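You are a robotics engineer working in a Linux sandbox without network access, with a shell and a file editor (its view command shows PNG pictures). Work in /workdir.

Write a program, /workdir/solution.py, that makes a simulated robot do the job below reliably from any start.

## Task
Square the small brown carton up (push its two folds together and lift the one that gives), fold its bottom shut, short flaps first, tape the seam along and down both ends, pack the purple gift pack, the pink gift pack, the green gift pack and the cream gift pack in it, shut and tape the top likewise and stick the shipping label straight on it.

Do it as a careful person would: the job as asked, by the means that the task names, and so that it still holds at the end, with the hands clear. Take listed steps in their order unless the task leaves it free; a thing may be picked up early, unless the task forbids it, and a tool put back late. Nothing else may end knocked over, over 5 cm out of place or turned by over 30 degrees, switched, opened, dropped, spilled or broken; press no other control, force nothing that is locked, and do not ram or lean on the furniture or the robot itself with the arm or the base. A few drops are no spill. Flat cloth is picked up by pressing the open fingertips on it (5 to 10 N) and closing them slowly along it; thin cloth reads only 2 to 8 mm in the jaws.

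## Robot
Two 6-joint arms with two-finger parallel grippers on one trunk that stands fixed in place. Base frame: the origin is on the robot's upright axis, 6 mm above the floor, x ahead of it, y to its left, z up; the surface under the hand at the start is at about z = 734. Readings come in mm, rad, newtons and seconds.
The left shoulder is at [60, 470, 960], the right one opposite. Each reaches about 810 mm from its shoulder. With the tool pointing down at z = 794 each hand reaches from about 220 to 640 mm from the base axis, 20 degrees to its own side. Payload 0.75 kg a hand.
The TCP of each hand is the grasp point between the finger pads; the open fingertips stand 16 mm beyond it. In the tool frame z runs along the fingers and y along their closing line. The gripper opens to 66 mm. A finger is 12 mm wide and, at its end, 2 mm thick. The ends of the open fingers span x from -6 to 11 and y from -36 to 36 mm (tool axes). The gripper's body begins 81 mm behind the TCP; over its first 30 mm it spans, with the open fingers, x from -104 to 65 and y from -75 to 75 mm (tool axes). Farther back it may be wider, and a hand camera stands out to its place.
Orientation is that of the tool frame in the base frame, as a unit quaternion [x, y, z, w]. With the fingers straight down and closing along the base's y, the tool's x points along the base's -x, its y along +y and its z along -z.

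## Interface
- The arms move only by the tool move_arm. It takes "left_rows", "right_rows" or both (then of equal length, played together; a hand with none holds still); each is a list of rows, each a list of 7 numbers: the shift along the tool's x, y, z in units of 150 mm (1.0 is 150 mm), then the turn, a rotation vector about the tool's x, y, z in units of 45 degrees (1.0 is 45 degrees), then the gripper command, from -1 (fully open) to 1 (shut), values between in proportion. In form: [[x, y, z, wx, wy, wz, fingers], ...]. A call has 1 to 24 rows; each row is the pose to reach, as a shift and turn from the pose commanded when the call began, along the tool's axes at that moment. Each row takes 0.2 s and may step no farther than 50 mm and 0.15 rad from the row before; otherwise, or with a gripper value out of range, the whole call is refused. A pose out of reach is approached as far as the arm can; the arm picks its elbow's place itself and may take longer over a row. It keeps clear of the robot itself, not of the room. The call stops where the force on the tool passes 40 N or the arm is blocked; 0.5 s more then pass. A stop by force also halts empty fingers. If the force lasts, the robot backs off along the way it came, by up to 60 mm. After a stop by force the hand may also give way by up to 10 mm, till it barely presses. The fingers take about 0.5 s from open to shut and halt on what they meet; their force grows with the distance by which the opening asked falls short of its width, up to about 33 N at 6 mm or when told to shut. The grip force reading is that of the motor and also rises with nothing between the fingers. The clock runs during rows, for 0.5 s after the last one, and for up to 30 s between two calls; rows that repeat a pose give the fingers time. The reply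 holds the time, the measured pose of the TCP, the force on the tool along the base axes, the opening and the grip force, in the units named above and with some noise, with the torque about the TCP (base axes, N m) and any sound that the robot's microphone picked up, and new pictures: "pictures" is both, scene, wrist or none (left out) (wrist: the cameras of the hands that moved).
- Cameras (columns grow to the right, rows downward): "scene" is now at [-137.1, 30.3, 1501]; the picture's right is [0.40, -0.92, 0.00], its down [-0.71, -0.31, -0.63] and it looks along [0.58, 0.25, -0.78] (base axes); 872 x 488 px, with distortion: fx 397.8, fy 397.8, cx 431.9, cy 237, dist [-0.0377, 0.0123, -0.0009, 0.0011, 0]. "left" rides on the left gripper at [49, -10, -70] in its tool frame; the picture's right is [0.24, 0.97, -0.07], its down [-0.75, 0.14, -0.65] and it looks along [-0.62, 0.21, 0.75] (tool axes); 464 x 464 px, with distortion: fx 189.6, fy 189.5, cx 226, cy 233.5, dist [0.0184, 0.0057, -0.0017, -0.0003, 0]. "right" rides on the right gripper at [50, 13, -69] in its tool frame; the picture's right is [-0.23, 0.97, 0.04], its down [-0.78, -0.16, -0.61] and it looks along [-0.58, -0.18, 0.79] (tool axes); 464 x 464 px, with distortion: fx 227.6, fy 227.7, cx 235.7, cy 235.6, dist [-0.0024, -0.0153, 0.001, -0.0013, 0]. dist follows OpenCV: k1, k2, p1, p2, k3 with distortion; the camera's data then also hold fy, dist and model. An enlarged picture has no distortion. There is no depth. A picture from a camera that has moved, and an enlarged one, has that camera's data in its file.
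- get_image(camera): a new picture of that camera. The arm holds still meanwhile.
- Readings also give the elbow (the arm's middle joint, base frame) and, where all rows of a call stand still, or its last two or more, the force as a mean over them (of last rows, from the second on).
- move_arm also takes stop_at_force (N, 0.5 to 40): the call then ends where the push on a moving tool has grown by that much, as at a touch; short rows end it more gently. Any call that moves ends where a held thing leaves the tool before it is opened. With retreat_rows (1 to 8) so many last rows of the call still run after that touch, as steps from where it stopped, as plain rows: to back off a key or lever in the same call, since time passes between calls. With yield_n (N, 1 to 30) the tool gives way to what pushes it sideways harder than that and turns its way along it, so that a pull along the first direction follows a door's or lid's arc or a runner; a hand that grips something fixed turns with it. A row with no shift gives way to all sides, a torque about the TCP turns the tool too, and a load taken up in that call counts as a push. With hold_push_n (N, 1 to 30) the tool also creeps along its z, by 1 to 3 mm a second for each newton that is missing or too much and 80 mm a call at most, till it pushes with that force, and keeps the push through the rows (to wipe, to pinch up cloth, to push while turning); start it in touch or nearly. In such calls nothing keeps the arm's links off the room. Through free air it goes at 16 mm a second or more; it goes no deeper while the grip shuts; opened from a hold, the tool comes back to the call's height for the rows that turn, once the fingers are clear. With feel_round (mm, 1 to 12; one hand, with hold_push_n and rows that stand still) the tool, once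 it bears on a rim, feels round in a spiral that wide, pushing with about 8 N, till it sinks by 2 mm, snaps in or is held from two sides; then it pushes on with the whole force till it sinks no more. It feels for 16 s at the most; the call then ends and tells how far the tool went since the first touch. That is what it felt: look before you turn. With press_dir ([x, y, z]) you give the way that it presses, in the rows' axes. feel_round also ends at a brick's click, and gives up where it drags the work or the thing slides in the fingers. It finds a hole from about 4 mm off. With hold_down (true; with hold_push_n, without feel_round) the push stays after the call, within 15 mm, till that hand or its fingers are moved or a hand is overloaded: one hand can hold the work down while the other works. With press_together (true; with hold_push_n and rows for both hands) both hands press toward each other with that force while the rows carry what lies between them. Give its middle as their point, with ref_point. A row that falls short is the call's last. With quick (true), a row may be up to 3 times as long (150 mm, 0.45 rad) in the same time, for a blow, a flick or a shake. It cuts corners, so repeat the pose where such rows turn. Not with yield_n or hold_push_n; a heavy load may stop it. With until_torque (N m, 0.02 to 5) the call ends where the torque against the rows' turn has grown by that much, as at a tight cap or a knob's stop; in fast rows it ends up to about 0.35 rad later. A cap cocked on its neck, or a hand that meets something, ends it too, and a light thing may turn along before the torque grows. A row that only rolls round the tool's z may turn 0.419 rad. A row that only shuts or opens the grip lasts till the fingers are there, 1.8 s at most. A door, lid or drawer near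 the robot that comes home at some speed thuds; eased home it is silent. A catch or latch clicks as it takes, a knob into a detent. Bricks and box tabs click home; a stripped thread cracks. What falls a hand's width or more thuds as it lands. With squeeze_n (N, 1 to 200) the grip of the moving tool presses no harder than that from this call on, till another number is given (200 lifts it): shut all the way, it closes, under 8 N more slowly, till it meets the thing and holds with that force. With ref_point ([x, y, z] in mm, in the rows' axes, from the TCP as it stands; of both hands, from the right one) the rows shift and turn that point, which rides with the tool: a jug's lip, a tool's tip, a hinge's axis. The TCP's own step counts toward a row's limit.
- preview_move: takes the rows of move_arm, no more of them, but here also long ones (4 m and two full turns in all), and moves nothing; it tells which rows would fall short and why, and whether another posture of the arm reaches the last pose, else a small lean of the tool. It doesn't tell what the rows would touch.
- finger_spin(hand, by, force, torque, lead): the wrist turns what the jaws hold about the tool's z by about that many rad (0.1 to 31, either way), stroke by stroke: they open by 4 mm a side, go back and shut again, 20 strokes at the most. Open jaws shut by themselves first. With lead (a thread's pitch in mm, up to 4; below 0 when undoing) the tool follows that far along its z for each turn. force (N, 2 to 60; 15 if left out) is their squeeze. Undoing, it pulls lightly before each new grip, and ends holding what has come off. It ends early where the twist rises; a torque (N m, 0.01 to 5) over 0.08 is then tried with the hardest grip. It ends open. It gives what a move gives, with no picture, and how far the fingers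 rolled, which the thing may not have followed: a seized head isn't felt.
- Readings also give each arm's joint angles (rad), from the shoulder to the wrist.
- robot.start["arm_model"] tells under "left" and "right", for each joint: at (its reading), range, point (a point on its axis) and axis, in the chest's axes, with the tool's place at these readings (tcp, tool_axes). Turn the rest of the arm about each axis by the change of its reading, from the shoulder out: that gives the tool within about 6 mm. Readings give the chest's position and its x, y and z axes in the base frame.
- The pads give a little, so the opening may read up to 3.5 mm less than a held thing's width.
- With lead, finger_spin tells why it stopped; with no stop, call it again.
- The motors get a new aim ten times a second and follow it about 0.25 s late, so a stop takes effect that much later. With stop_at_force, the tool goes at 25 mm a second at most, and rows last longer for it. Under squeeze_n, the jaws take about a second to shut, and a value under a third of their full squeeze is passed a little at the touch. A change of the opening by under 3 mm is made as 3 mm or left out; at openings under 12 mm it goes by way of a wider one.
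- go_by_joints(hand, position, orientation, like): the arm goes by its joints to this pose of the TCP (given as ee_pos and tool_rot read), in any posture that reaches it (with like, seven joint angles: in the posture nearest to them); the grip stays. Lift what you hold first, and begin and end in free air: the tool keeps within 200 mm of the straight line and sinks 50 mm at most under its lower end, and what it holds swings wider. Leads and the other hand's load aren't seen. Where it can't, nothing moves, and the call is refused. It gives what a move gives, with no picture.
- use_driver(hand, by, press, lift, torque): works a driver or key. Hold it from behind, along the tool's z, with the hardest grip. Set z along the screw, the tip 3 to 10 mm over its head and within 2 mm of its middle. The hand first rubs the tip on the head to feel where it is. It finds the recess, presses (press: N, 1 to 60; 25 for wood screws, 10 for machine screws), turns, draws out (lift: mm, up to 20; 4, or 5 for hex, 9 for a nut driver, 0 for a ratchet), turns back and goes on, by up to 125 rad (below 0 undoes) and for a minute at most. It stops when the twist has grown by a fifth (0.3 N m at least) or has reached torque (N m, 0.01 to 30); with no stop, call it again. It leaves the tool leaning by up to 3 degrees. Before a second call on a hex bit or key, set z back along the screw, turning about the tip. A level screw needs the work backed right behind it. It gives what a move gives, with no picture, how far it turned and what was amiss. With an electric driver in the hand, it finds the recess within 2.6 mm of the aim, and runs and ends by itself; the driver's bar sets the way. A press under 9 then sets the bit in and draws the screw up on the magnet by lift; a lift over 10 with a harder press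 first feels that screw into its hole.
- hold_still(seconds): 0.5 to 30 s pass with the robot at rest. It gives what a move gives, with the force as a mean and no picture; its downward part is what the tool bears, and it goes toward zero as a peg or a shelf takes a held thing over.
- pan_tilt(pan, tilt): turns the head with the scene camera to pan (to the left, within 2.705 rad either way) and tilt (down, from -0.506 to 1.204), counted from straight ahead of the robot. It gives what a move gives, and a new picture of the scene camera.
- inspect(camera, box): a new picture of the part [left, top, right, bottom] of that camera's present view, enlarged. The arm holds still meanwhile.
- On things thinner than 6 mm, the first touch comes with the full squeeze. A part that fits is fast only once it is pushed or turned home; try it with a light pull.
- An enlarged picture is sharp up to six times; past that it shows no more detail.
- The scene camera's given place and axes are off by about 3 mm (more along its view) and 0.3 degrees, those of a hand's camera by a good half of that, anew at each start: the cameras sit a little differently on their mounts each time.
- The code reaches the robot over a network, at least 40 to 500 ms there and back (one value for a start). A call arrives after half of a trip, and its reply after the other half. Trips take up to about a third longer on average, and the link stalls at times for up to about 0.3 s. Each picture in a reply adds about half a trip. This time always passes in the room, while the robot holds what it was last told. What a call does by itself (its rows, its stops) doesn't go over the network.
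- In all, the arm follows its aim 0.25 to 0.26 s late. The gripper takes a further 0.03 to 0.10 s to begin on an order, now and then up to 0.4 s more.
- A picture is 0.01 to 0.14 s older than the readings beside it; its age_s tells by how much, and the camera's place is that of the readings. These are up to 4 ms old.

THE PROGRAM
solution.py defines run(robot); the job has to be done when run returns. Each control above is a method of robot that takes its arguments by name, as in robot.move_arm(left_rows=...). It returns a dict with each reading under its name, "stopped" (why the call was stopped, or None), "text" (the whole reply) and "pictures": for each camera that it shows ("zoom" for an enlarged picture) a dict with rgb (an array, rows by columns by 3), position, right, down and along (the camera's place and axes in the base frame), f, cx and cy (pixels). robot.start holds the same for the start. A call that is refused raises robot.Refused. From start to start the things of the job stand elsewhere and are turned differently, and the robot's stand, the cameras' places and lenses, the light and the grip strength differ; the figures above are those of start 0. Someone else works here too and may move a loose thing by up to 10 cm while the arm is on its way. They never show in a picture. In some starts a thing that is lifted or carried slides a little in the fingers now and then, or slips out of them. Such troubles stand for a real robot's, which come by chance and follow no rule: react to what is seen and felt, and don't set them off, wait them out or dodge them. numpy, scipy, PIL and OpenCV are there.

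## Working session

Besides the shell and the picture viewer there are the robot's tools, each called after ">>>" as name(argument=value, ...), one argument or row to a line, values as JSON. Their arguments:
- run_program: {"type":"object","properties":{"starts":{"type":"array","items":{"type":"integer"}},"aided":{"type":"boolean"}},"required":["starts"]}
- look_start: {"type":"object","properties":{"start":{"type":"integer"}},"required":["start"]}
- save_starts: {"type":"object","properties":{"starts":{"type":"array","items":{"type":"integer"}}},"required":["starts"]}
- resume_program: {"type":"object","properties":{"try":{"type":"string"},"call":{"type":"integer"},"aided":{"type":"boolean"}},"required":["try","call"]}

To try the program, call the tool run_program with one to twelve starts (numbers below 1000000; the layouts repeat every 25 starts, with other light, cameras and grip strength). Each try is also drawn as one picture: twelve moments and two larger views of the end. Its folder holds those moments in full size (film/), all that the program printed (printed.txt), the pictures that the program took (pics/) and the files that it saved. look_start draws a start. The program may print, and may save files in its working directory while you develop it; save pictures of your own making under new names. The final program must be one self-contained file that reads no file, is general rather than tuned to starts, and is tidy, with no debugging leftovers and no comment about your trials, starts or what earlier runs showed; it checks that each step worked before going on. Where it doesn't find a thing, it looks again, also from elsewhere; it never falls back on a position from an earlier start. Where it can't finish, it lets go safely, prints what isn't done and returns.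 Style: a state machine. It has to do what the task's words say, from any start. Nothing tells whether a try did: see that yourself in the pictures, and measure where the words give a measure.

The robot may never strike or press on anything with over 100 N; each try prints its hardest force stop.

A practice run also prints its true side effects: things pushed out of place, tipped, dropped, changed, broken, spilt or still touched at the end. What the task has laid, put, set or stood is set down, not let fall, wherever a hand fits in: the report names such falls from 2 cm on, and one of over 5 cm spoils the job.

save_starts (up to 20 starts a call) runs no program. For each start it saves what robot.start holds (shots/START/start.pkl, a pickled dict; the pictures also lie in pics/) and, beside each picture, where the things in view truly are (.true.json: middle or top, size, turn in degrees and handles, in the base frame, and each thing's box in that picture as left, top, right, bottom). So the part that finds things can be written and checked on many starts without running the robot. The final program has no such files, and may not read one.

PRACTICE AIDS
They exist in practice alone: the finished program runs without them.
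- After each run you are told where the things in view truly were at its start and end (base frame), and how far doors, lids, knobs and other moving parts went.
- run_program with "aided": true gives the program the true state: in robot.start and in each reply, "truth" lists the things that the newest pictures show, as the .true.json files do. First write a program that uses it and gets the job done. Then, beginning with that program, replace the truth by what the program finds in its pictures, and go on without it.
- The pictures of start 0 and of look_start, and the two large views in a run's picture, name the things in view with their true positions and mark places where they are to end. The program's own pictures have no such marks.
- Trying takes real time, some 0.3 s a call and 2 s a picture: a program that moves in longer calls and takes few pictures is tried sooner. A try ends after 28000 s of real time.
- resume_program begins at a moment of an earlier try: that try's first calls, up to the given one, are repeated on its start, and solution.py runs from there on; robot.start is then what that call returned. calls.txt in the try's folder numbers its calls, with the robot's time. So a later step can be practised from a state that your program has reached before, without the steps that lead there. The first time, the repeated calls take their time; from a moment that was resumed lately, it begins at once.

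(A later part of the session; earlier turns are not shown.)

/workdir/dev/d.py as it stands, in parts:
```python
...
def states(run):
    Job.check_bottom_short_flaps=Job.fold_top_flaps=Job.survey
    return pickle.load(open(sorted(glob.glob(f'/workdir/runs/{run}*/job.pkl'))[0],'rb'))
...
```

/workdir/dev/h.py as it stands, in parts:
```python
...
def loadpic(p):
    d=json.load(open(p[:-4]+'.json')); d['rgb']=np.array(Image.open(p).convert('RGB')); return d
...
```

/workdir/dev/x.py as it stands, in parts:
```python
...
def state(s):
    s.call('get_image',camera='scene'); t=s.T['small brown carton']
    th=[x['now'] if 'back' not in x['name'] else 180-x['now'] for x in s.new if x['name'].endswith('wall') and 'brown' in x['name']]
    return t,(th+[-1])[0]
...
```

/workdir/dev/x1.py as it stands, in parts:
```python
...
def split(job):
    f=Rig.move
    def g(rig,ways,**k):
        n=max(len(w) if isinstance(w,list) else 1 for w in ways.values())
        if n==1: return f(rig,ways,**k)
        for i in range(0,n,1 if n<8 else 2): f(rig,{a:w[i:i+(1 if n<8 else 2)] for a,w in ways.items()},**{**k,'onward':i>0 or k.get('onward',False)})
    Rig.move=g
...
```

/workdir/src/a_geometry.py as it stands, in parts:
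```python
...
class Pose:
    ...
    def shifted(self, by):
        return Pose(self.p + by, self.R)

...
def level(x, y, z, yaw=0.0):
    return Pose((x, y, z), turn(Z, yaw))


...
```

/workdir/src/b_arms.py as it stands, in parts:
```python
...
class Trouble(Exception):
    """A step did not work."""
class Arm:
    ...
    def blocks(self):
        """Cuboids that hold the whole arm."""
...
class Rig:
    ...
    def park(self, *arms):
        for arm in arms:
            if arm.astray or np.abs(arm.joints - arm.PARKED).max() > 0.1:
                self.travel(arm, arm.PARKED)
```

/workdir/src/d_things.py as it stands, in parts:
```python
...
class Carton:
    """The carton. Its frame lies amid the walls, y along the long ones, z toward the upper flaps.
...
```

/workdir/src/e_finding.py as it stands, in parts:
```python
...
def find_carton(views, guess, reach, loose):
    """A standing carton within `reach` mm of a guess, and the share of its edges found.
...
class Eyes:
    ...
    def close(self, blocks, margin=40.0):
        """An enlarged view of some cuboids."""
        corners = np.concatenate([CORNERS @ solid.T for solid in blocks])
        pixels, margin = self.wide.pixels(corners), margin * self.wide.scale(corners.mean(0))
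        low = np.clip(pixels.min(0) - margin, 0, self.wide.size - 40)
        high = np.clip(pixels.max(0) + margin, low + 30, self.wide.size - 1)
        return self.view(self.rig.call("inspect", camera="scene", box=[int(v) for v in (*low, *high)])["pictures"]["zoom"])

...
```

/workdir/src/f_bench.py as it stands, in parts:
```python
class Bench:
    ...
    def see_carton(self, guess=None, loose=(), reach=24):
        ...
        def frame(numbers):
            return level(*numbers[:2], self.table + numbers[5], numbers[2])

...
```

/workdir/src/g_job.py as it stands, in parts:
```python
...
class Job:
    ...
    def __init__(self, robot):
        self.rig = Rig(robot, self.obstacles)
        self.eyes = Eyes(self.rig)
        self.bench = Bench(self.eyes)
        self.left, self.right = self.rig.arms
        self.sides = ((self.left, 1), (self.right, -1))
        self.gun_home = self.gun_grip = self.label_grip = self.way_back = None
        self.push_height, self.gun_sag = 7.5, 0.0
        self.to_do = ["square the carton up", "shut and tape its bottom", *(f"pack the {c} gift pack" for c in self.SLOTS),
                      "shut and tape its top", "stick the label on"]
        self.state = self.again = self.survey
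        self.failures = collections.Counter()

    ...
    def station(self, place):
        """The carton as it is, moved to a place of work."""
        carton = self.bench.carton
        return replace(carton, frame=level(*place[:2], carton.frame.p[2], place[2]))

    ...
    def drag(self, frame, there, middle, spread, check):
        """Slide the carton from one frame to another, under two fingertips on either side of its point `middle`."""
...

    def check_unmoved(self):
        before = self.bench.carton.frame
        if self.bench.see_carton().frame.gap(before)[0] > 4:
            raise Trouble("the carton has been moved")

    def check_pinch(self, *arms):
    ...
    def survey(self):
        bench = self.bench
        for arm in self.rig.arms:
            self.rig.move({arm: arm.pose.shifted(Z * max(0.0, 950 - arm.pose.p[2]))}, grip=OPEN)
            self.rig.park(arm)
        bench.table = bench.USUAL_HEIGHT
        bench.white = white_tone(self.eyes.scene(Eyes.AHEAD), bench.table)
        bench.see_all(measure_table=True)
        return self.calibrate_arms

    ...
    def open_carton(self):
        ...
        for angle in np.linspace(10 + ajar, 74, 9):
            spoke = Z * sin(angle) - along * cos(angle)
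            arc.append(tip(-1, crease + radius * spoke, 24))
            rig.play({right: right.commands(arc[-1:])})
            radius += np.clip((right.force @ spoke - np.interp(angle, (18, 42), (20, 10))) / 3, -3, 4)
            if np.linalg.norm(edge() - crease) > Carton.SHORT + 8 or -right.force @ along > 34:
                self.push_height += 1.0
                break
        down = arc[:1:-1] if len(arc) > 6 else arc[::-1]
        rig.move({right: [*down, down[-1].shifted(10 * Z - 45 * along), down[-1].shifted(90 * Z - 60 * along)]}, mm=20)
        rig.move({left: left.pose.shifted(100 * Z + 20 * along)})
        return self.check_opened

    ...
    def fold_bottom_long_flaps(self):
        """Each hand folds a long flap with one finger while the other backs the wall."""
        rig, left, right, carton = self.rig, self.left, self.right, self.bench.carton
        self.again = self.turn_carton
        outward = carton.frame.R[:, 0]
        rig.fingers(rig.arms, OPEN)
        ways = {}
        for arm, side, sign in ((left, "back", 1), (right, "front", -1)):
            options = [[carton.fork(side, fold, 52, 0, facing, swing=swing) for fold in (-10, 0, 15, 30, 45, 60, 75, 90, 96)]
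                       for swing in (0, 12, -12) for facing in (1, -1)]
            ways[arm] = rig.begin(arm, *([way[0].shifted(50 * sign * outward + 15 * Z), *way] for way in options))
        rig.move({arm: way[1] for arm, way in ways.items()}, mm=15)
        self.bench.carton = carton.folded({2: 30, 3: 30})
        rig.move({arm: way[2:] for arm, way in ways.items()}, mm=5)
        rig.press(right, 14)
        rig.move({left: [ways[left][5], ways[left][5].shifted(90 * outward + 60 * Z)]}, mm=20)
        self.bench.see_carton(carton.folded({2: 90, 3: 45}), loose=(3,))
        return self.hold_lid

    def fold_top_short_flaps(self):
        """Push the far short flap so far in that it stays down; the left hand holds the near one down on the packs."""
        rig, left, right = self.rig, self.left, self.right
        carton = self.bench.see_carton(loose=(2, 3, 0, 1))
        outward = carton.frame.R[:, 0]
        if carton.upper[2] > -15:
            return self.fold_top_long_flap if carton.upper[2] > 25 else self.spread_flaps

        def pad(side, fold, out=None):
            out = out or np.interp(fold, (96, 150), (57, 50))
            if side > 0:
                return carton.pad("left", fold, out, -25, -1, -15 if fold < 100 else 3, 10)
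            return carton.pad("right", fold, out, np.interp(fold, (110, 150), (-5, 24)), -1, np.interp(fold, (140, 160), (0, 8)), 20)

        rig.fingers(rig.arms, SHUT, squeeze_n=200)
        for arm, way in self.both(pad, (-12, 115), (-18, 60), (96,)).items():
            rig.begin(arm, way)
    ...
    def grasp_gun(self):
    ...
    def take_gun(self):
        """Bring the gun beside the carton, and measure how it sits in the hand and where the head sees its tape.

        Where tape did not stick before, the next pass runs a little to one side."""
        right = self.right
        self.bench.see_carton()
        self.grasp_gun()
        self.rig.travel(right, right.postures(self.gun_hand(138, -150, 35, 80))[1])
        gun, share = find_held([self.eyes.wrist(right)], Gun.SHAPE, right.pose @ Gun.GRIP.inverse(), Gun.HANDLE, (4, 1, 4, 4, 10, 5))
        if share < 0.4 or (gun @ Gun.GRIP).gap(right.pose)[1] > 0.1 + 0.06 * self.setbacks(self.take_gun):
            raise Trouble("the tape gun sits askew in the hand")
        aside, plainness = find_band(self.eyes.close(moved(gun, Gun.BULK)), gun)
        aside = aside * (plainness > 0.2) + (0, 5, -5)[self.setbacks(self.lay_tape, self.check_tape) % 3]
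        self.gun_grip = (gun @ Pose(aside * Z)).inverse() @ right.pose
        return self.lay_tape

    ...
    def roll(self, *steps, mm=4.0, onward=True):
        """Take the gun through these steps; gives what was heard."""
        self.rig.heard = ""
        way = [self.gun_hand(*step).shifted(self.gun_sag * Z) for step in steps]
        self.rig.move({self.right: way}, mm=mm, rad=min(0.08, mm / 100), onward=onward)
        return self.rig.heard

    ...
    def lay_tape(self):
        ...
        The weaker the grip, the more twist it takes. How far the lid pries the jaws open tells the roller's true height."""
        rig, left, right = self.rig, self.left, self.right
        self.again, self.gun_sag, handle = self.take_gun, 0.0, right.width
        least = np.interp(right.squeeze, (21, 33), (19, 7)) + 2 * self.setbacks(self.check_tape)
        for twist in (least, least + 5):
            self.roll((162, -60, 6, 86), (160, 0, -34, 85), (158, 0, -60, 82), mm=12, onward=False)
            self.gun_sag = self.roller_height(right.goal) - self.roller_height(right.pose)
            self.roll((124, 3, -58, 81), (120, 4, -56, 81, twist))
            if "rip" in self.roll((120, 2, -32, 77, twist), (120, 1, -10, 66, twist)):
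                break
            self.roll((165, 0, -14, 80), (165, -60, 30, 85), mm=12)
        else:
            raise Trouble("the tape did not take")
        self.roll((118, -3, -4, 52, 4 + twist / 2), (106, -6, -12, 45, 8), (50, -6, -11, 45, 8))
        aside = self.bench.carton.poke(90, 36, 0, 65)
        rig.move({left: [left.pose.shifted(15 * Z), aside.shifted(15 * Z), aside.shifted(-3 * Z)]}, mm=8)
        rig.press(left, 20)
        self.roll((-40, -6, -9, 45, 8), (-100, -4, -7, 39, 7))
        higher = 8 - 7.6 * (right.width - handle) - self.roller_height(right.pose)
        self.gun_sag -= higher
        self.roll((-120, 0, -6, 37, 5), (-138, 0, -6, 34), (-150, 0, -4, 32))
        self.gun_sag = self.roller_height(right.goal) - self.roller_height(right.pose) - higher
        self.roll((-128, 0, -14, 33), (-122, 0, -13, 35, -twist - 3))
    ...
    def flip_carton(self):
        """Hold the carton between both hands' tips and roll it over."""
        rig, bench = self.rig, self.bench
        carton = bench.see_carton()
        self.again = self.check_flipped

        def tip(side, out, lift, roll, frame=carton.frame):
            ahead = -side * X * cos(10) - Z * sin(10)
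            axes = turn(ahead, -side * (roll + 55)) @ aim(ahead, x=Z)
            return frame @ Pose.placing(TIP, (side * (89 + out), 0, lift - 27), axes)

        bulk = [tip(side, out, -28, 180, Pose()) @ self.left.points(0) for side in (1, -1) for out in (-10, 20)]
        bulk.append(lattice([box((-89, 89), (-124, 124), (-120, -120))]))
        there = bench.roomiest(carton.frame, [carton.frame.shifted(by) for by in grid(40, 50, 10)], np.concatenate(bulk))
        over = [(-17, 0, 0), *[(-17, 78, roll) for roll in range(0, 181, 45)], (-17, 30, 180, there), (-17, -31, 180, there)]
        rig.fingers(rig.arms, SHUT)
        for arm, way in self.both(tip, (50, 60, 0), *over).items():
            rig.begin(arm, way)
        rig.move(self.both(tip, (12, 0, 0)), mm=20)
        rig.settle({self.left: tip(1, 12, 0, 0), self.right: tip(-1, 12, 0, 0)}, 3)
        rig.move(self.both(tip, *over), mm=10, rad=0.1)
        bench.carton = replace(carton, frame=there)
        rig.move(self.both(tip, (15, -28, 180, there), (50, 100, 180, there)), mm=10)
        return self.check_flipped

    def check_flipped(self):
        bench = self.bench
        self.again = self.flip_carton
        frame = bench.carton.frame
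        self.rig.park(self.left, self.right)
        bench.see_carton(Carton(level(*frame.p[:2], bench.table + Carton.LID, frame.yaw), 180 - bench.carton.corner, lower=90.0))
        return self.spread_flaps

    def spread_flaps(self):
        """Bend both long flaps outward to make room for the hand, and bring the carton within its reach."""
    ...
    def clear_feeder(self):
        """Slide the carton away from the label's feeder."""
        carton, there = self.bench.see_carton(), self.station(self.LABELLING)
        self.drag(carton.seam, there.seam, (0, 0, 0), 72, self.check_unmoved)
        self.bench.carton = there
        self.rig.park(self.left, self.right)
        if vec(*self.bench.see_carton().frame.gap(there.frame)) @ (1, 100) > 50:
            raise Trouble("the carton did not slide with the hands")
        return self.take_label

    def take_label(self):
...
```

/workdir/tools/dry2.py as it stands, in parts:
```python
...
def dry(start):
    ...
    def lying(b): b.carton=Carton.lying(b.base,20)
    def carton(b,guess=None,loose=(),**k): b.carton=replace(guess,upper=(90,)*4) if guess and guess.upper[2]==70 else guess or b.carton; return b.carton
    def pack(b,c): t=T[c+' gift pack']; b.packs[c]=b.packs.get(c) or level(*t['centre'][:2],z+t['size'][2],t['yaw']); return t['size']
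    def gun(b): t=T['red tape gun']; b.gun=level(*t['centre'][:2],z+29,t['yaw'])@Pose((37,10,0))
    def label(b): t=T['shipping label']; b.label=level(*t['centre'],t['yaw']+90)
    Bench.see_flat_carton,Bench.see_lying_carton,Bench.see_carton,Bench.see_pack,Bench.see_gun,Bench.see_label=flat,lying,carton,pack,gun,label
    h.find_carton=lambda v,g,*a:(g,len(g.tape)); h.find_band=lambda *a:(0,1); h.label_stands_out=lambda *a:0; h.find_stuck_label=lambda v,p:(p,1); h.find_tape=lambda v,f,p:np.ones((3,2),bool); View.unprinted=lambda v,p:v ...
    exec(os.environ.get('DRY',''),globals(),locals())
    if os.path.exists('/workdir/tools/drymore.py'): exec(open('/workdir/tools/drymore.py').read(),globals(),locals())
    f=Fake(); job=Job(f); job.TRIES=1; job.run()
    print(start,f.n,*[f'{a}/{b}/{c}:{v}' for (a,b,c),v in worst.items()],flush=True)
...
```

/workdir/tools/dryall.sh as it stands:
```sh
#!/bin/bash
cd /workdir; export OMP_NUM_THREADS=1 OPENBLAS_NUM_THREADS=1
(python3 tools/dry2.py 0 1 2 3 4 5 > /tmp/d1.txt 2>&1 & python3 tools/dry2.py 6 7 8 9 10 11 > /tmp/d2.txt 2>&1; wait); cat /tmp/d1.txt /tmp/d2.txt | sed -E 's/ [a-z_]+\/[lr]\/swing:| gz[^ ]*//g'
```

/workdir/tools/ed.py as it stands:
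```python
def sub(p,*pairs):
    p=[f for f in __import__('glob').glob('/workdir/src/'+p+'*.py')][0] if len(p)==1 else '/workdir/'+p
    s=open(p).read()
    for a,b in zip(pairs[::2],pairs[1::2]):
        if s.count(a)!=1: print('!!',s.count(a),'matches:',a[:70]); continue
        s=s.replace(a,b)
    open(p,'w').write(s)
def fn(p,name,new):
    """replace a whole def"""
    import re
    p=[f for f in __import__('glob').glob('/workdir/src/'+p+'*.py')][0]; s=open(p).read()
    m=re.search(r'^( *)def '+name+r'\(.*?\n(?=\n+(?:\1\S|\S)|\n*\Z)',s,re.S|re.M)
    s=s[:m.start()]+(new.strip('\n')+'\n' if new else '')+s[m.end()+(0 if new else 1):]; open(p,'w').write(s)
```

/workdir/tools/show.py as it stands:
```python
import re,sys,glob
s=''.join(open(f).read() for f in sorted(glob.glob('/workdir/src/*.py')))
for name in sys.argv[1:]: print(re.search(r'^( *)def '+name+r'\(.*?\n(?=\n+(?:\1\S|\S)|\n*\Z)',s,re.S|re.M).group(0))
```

```bash
cd /workdir && cat > /tmp/e.py <<'E'
import sys; sys.path.insert(0,'/workdir/tools')
from ed import *
sub('g','''        self.roll((118, -3, -4, 52, 4 + twist / 2), (106, -6, -12, 45, 8), (50, -6, -11, 45, 8))
''','''        self.roll((118, 0, 4, 65, twist), (108, -3, 0, 59, 4 + twist / 2), (98, -6, -11, 46, 8), (50, -6, -11, 45, 8))
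''',
'''            if "rip" in self.roll((120, 2, -32, 77, twist), (120, 1, -10, 66, twist)):''',
'''            if "rip" in self.roll((120, 2, -32, 78, twist), (120, 1, -10, 70, twist)):''',
'''        right = self.right
        self.bench.see_carton()
        self.grasp_gun()
''','''        right, self.again = self.right, self.check_tape
        self.check_unmoved(12)
        self.again = self.take_gun
        self.grasp_gun()
''',
'''    def check_unmoved(self):
        before = self.bench.carton.frame
        if self.bench.see_carton().frame.gap(before)[0] > 4:
            raise Trouble("the carton has been moved")
''','''    def slide_carton(self, place):
        """Slide the shut carton to a place of work, unless it is there."""
        carton, there = self.bench.see_carton(), self.station(place)
        if vec(*carton.frame.gap(there.frame)) @ (1, 150) > 45:
            self.drag(carton.seam, there.seam, (0, 0, 0), 72, self.check_unmoved)
            self.bench.carton = there
            self.rig.park(self.left, self.right)
            if vec(*self.bench.see_carton().frame.gap(there.frame)) @ (1, 100) > 50:
                raise Trouble("the carton did not slide with the hands")

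    def check_unmoved(self, slack=4):
        before = self.bench.carton.frame
        if self.bench.see_carton().frame.gap(before)[0] > slack:
            raise Trouble("the carton has been moved")
''',
'''        carton, there = self.bench.see_carton(), self.station(self.LABELLING)
        self.drag(carton.seam, there.seam, (0, 0, 0), 72, self.check_unmoved)
        self.bench.carton = there
        self.rig.park(self.left, self.right)
        if vec(*self.bench.see_carton().frame.gap(there.frame)) @ (1, 100) > 50:
            raise Trouble("the carton did not slide with the hands")
        return self.take_label
''','''        self.slide_carton(self.LABELLING)
        return self.take_label
''',
'''        rig, left, right, carton = self.rig, self.left, self.right, self.bench.carton
        self.again = self.check_tape
        outward = carton.frame.R[:, 0]
''','''        rig, left, right = self.rig, self.left, self.right
        self.again = self.check_tape
        if self.bench.carton.tape:
            self.slide_carton(self.UPRIGHT if self.bench.carton.lower else self.BOTTOM_UP)
        carton = self.bench.carton
        outward = carton.frame.R[:, 0]
''',
'''        carton = bench.see_carton()
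        self.again = self.check_flipped
''','''        self.slide_carton(self.BOTTOM_UP)
        carton, self.again = bench.carton, self.check_flipped
''',
'''        down = arc[:1:-1] if len(arc) > 6 else arc[::-1]
''','''        down = arc[:1:-1] if len(arc) > 6 else [arc[-1].shifted(-2.5 * len(arc) * along), arc[0].shifted(-5 * along)]
''',
'self.push_height, self.gun_sag = 7.5, 0.0','self.push_height, self.gun_sag = 8.0, 0.0')
E
python3 /tmp/e.py; cat src/f_bench.py; tools/dryall.sh | cut -c1-200; grep '^@' runs/115_start35/out.txt | tail -9 | cut -c1-220
```

```text
class Bench:
    """What is known of the bench and the things on it. The see_ methods bring it up to date."""

    USUAL_HEIGHT = 738.0
    SIDE_WALL = box((-400, 1000), (600, 700), (600, 1700))

    def __init__(self, eyes):
        self.eyes = eyes
        self.table, self.gape = self.USUAL_HEIGHT, 2.0
        self.white = self.base = self.carton = self.gun = self.label = None
        self.packs, self.pack_size = {}, Pack.SIZE

    def pack_blocks(self):
        return [solid for frame in self.packs.values() for solid in moved(frame, Pack.shape(self.pack_size))]

    def neighbours(self):
        """Cuboids for all that stands round the carton."""
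        blocks = [Rig.PLATFORM, self.SIDE_WALL, *self.pack_blocks()]
        if self.gun:
            blocks += moved(self.gun, Gun.BULK)
        if self.label:
            back_row = box((self.label.p[0] + 130, 1200), (-900, 900), (600, self.table + 330))
            blocks += [*moved(self.label, Label.FEEDER), back_row]
        return blocks

    def obstacles(self):
        top = box((100, 1000), (-900, 900), (600, self.table))
        return [top, *self.neighbours(), *(self.carton.blocks() if self.carton else [])]

    def roomiest(self, liked, frames, points):
        """Of the frames, the one nearest to `liked` that keeps these points of it clear of the neighbours."""
        neighbours = self.neighbours()
        return max(frames, key=lambda f: min(12, distances(f @ points, neighbours).min()) - vec(*f.gap(liked)) @ (0.1, 20))

    def see_all(self, measure_table=False):
        self.see_flat_carton(measure_table)
        self.pack_size = np.median([self.see_pack(colour) for colour in Pack.TONES], axis=0)
        self.see_gun()
        self.see_label()

    def see_flat_carton(self, measure_table=False):
        def finder(view):
            places = grid(180, 240, 10) + (420, 90, self.table)
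            for _ in range(4):
                base = find_flat_carton(view, self.white, places)[1]
                base, share = slide([self.eyes.close(moved(base, shape), 25)], shape, base, (10, 7, 4, 2, 1.2), 10 if measure_table else 0.1)
                if share > 0.43:
                    return base
                places = places[np.linalg.norm(places - base.p, axis=1) > 40]
            return None

        shape = Carton.lying(Pose(), self.gape).blocks()
        self.base = self.eyes.seek("flat carton", finder)
        self.carton, self.table = Carton.lying(self.base, self.gape), self.base.p[2]

    def see_lying_carton(self):
        for reach in (50, 130):
            view = self.eyes.close(Carton.lying(self.base, 25).blocks(), reach)
            base, corner, share = find_lying_carton([view], self.base, reach)
            if share > 0.4:
                self.base, self.gape, self.carton = base, corner, Carton.lying(base, corner)
                return
        self.see_flat_carton()

    def see_carton(self, guess=None, loose=(), reach=24):
        guess = guess or self.carton
        carton, share = find_carton([self.eyes.close(guess.blocks(), reach)], guess, reach, loose)
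        if share < 0.5:
            farther = find_carton([self.eyes.close(guess.blocks(), 120)], guess, 120, loose)
            carton, share = max((carton, share), farther, key=lambda found: found[1])
        if share < 0.4:
            raise Trouble("the carton does not look as it should")
        self.carton = carton
        return carton

    def pack_in(self, view, colour):
        """The frame and the size of a pack that lies on the bench, or None."""
        places = grid(290, 420, 6) + (490, 230, self.table + self.pack_size[2])
        score, top = find_pack(view.behind(self.carton.blocks()), self.white + Pack.TONES[colour], self.pack_size, places)

        def frame(numbers):
            return level(*numbers[:2], self.table + numbers[5], numbers[2])

        close = self.eyes.close(moved(top, Pack.shape(self.pack_size))).behind(self.carton.blocks()).unprinted(top.p)
        numbers, share = fit([close], lambda n: moved(frame(n), Pack.shape(n[3:] - 2 * Z)),
                             (*top.p[:2], top.yaw, *self.pack_size), (15, 15, 10, 5, 2, 2), (10, 7, 4, 2, 1.2))
        return (frame(numbers), numbers[3:]) if score > 0.1 and share > 0.4 else None

    def see_pack(self, colour):
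        self.packs[colour], size = self.eyes.seek(f"{colour} gift pack", lambda view: self.pack_in(view, colour))
        return size

    def see_gun(self):
        def finder(view):
            score, gun = find_gun(view, grid(250, 300, 6) + (480, -330, self.table + Gun.HEIGHT))
            gun, share = slide([self.eyes.close(moved(gun, Gun.BULK))], Gun.SHAPE, gun, (12, 7, 4, 2, 1.2))
            return gun if score > 0.15 and share > 0.45 else None

        self.gun = self.eyes.seek("tape gun", finder)

    def see_label(self):
        def finder(view):
            score, label = find_label(view, grid(200, 300, 7) + (630, -200, self.table + Label.HEIGHT))
            label, share = slide([self.eyes.close(moved(label, Label.EDGE))], Label.EDGE, label)
            return label if score > 0.3 and share > 0.5 else None

        self.label = self.eyes.seek("shipping label", finder)

    def still_there(self, arm, shape, frame, rise=0.01):
        """Where the hand's own camera sees a thing that should lie at `frame`."""
        found, share = slide([self.eyes.wrist(arm).unprinted(frame.p)], shape, frame, (14, 10, 7, 4, 2, 2), rise)
        if share < 0.35:
            raise Trouble("a thing is no longer where it was")
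        return found

0 356 at/[350,130,-4]/:7 open_carton/l/pack[245]:7 open_carton/l/pack[249]:7 open_carton/r/gun[250]:5 open_carton/r/gun[253]:5 at/[365,-5,65]/:16 lay_tape/r/plat[588]:-24 lay_tape/r/plat[590]:-21 take
1 353 at/[380,90,0]/:18 at/[395,-25,65]/:44 lay_tape/r/plat[588]:-22 lay_tape/r/plat[590]:-19 take_label/r/feed[808]:-36 lab/[20,0,-1]/:
2 368 at/[350,110,-4]/:15 at/[370,120,-4]/:3 open_carton/r/gun[253]:7 at/[375,-15,65]/:15 lay_tape/r/plat[588]:-26 lay_tape/r/plat[590]:-24 take_label/r/feed[808]:-36 lab/[20,0,-1]/:
3 356 at/[380,90,0]/:17 at/[395,-25,65]/:48 lay_tape/r/plat[588]:-17 lay_tape/r/plat[590]:-14 take_label/r/feed[808]:-36 lab/[20,0,-1]/:
4 383 at/[350,110,4]/:2 at/[400,470,90]/:15 at/[380,100,0]/:2 at/[500,490,90]/:8 at/[390,110,0]/:12 open_carton/r/gun[250]:2 open_carton/r/gun[253]:4 at/[385,-5,65]/:14 lay_tape/r/plat[588]:-14 lay_ta
5 360 at/[380,90,0]/:13 at/[395,-25,65]/:45 lay_tape/r/plat[588]:-13 lay_tape/r/plat[590]:-10 take_label/r/feed[808]:-36 lab/[20,0,-1]/:
6 369 at/[380,90,0]/:24 at/[290,490,90]/:7 open_carton/r/gun[250]:3 open_carton/r/gun[253]:4 at/[395,-25,65]/:27 lay_tape/r/plat[588]:-11 lay_tape/r/plat[590]:-8 take_label/r/feed[808]:-36 lab/[20,0,-
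7 356 at/[360,110,0]/:14 open_carton/r/gun[253]:7 at/[395,-25,65]/:16 lay_tape/r/plat[588]:-18 lay_tape/r/plat[590]:-15 take_label/r/feed[808]:-36 lab/[20,0,-1]/:
8 352 at/[380,50,0]/:15 at/[395,-25,65]/:45 lay_tape/r/plat[588]:-26 lay_tape/r/plat[590]:-25 lay_tape/r/plat[592]:8 take_label/r/feed[808]:-36 lab/[20,0,-1]/:
9 355 at/[380,90,0]/:35 open_carton/r/gun[250]:4 open_carton/r/gun[253]:5 at/[395,-25,65]/:54 lay_tape/r/plat[588]:-8 lay_tape/r/plat[590]:-5 take_label/r/feed[808]:-36 lab/[20,0,-1]/:
10 358 at/[380,110,0]/:13 open_carton/r/gun[253]:6 at/[395,-15,65]/:13 lay_tape/r/plat[588]:-14 lay_tape/r/plat[590]:-11 take_label/r/feed[808]:-35 lab/[35,0,-1]/:
11 360 at/[370,100,-4]/:11 open_carton/r/gun[253]:6 at/[385,-15,65]/:12 lay_tape/r/plat[588]:-13 lay_tape/r/plat[590]:-10 take_label/r/feed[808]:-36 lab/[20,0,-1]/:
@392 check_gun_back F6 1s #397g0.78 #398S0.86[6,2,2]
@398 check_tape F11 1s #399C0.74 #399C0.35[91,91,47,50] ERR [-18,-3,1] yaw-0.2 th2.1 [0,0,0,0] #400C0.74 #400T========= #401C0.75 #401T=# #405T=#
@407 flip_carton F9 1s #408C0.74
@424 check_flipped F0 2s #425C0.40 ERR [0,4,-83] yaw-0.1 th1.5 [0,0,0,0] #426C0.23 ERR [38,-129,-83] yaw28.1 th4.8 [0,0,0,0]
@426 spread_flaps F0 3s #427C0.38[7,-4,2,39] ERR [0,3,-83] yaw-0.1 th0.2 [0,0,0,0] #428C0.23[7,-3,7,-1] ERR [67,-104,-83] yaw-27.3 th-0.3 [0,0,0,0]
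@428 spread_flaps F5 3s #429C0.42[7,-4,1,40] ERR [0,3,-83] yaw0.4 th-0.8 [0,0,0,0] #430C0.25[8,-2,2,2] ERR [71,-109,-83] yaw-24.4 th1.2 [0,0,0,0]
@433 spread_flaps F4 2s #434C0.39[7,-5,2,39] ERR [0,3,-83] yaw0.0 th-0.5 [0,0,0,0] #435C0.25[7,-2,-3,51] ERR [51,-120,-83] yaw24.2 th-2.6 [0,0,0,0]
@437 spread_flaps F3 3s #438C0.40[7,-5,2,40] ERR [0,3,-83] yaw0.4 th-0.8 [0,0,0,0] #439C0.30[7,-3,1,53] ERR [51,-121,-83] yaw23.9 th-1.0 [0,0,0,0]
@441 END ['pack the purple gift pack']
```

```bash
cd /workdir && cat > /tmp/e.py <<'E'
import sys; sys.path.insert(0,'/workdir/tools')
from ed import *
fn('g','check_flipped','''    def check_flipped(self):
        bench, before = self.bench, self.bench.carton
        self.again = self.flip_carton
        self.rig.park(self.left, self.right)
        flipped = Carton(level(*before.frame.p[:2], bench.table + Carton.LID, before.frame.yaw), 180 - before.corner, lower=90.0)
        if not bench.see_one_of((flipped, ()), (before, ())).lower:
            raise Trouble("the carton has not turned over")
        return self.spread_flaps
''')
sub('g','''        bench = self.bench
        view, down = self.eyes.close(bench.carton.blocks()), range(12, 38, 5)
        taped = find_carton([view], replace(bench.carton, upper=(90,) * 4, tape=(0, 0)), 24, ())
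        sprung = find_carton([view], replace(bench.carton, upper=(90, 90, 50, 50), tape=()), 24, (2, 3, 3))
        carton = bench.see_carton(max(taped, sprung, key=lambda found: found[1])[0])
''','''        bench = self.bench
        carton = bench.see_one_of((replace(bench.carton, upper=(90,) * 4, tape=(0, 0)), ()),
                                  (replace(bench.carton, upper=(90, 90, 50, 50), tape=()), (2, 3, 3)))
        view, down = self.eyes.close(carton.blocks()), range(12, 38, 5)
''')
sub('f','''    def pack_in(self, view, colour):''','''    def see_one_of(self, *guesses):
        """Find the carton, which may be in any of these shapes; each comes with the flaps that may stand otherwise."""
        for reach in (24, 120):
            view = self.eyes.close([solid for guess, _ in guesses for solid in guess.blocks()], reach)
            carton, share = max((find_carton([view], guess, reach, loose) for guess, loose in guesses), key=lambda found: found[1])
            if share > 0.5:
                break
        return self.see_carton(carton)

    def pack_in(self, view, colour):''')
E
python3 /tmp/e.py; python3 tools/show.py close find_carton; grep -h 'check_flipped F' runs/10[46]*/out.txt | cut -c1-80; OMP_NUM_THREADS=1 python3 tools/dry2.py 1 | cut -c1-200
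```

```text
    def close(self, blocks, margin=40.0):
        """An enlarged view of some cuboids."""
        corners = np.concatenate([CORNERS @ solid.T for solid in blocks])
        pixels, margin = self.wide.pixels(corners), margin * self.wide.scale(corners.mean(0))
        low = np.clip(pixels.min(0) - margin, 0, self.wide.size - 40)
        high = np.clip(pixels.max(0) + margin, low + 30, self.wide.size - 1)
        return self.view(self.rig.call("inspect", camera="scene", box=[int(v) for v in (*low, *high)])["pictures"]["zoom"])

def find_carton(views, guess, reach, loose):
    """A standing carton within `reach` mm of a guess, and the share of its edges found.

    The flaps numbered in `loose` are looked for anew; the others are about as in the guess."""
    view, frame = views[0], guess.frame
    corners = [guess.corner] if abs(guess.corner - 90) < 5 else np.arange(max(8, guess.corner - 30), guess.corner + 31, 5)
    for step in (8, 4) if reach > 30 else (4,):
        turns = round(reach / step / 1.5)
        found = [(*search(view, replace(guess, frame=Pose(), corner=corner).blocks(), grid(reach, reach, step) + frame.p,
                          frame.yaw + np.arange(-turns, turns + 1) * step / 2.5, step), corner) for corner in corners]
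        _, frame, corner = max(found, key=lambda f: f[0])
        reach, corners = 12, [c for c in corners if abs(c - corner) < 9]
    carton = replace(guess, frame=frame, corner=corner)
    for index in loose:
        carton = find_flap(view, carton, index)

    def build(numbers):
        return Carton(level(*numbers[:4]), numbers[4], tuple(numbers[5:9]), guess.lower, tuple(numbers[9:]))

    numbers, share = fit(views, lambda n: build(n).blocks(), (*frame.p, frame.yaw, corner, *carton.upper, *guess.tape),
                         (10, 10, 0.2, 5, 3, 2, 2, 2, 2, 5, 2)[:9 + len(guess.tape)])
    return build(numbers), share

@283 check_flipped F9 0s #290C0.75
@258 check_flipped F8 0s #265C0.74
@285 check_flipped F8 0s #292C0.75
@291 check_flipped F9 0s #298C0.78
@299 check_flipped F9 0s #306C0.70
@264 check_flipped F8 0s #271C0.80
@293 check_flipped F8 0s #300C0.70
@262 check_flipped F9 0s #269C0.68
@278 check_flipped F8 0s #285C0.72
@262 check_flipped F9 0s #269C0.74
check_flipped: the carton has not turned over
Not done: pack the purple gift pack; pack the pink gift pack; pack the green gift pack; pack the cream gift pack; shut and tape its top; stick the label on.
1 184 at/[380,90,0]/:18 take_gun/r/swing: gz/tak/:0.59 gz/lay/:0.03 put_gun_back/r/swing: gz/put/:0.6 check_gun_back/r/swing: at/[395,-25,65]/:44 flip_carton/l/swing: flip_carton/r/swing: check_flippe
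```

```bash
cd /workdir && grep -n "find_carton\|see_carton\|see_one_of" tools/dry2.py | cut -c1-260; python3 tools/show.py check_flipped see_one_of; grep -n "118, 0, 4, 65" src/g_job.py | cut -c1-60
```

```text
42:    Bench.see_flat_carton,Bench.see_lying_carton,Bench.see_carton,Bench.see_pack,Bench.see_gun,Bench.see_label=flat,lying,carton,pack,gun,label
43:    h.find_carton=lambda v,g,*a:(g,len(g.tape)); h.find_band=lambda *a:(0,1); h.label_stands_out=lambda *a:0; h.find_stuck_label=lambda v,p:(p,1); h.find_tape=lambda v,f,p:np.ones((3,2),bool); View.unprinted=lambda v,p:v; h.slide=lambda v,s,f,*a:(f,1); h.fi
    def check_flipped(self):
        bench, before = self.bench, self.bench.carton
        self.again = self.flip_carton
        self.rig.park(self.left, self.right)
        flipped = Carton(level(*before.frame.p[:2], bench.table + Carton.LID, before.frame.yaw), 180 - before.corner, lower=90.0)
        if not bench.see_one_of((flipped, ()), (before, ())).lower:
            raise Trouble("the carton has not turned over")
        return self.spread_flaps

    def see_one_of(self, *guesses):
        """Find the carton, which may be in any of these shapes; each comes with the flaps that may stand otherwise."""
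        for reach in (24, 120):
            view = self.eyes.close([solid for guess, _ in guesses for solid in guess.blocks()], reach)
            carton, share = max((find_carton([view], guess, reach, loose) for guess, loose in guesses), key=lambda found: found[1])
            if share > 0.5:
                break
        return self.see_carton(carton)

578:        self.roll((118, 0, 4, 65, twist), (108, -3, 0, 5
```

```bash
cd /workdir && sed -i 's/(g,len(g.tape));/(g,len(g.tape)+3*bool(g.lower));/' tools/dry2.py && OMP_NUM_THREADS=1 python3 tools/dry2.py 1 | cut -c1-100; cat > /tmp/t.py <<'E'
import sys; sys.path.insert(0,'/workdir/dev')
from d import *
for R in sorted(glob.glob('/workdir/runs/106*')+glob.glob('/workdir/runs/115*')):
    S=states(R.split('/')[-1]); ks=sorted(S)
    for a,b in zip(ks,ks[1:]):
        j=pickle.loads(S[a])
        if j.state.__name__!='check_flipped': continue
        p=[f for n in range(a+1,b+1) for f in glob.glob(f'{R}/my/{n:03d}_zoom.png')][0]
        v=j.eyes.view(loadpic(p)); c=j.bench.carton
        fl=Carton(level(*c.frame.p[:2], j.bench.table + Carton.LID, c.frame.yaw), 180 - c.corner, lower=90.0)
        print(R[14:],a,*[f'{find_carton([v],g,24,())[1]:.2f}' for g in (fl,c)])
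E
python3 /tmp/t.py; cat solution.py
```

```text
1 356 at/[380,90,0]/:18 take_gun/r/swing: gz/tak/:0.59 gz/lay/:0.03 put_gun_back/r/swing: gz/put/:0.
106_start28 264 0.80 0.45
106_start29 293 0.70 0.48
106_start30 262 0.68 0.47
106_start31 278 0.72 0.48
106_start33 262 0.74 0.47
115_start26 444 0.36 0.70
115_start26 465 0.37 0.69
115_start35 424 0.40 0.70
import sys; sys.path.insert(0,'/workdir/dev')
from d import *

run=main()
```

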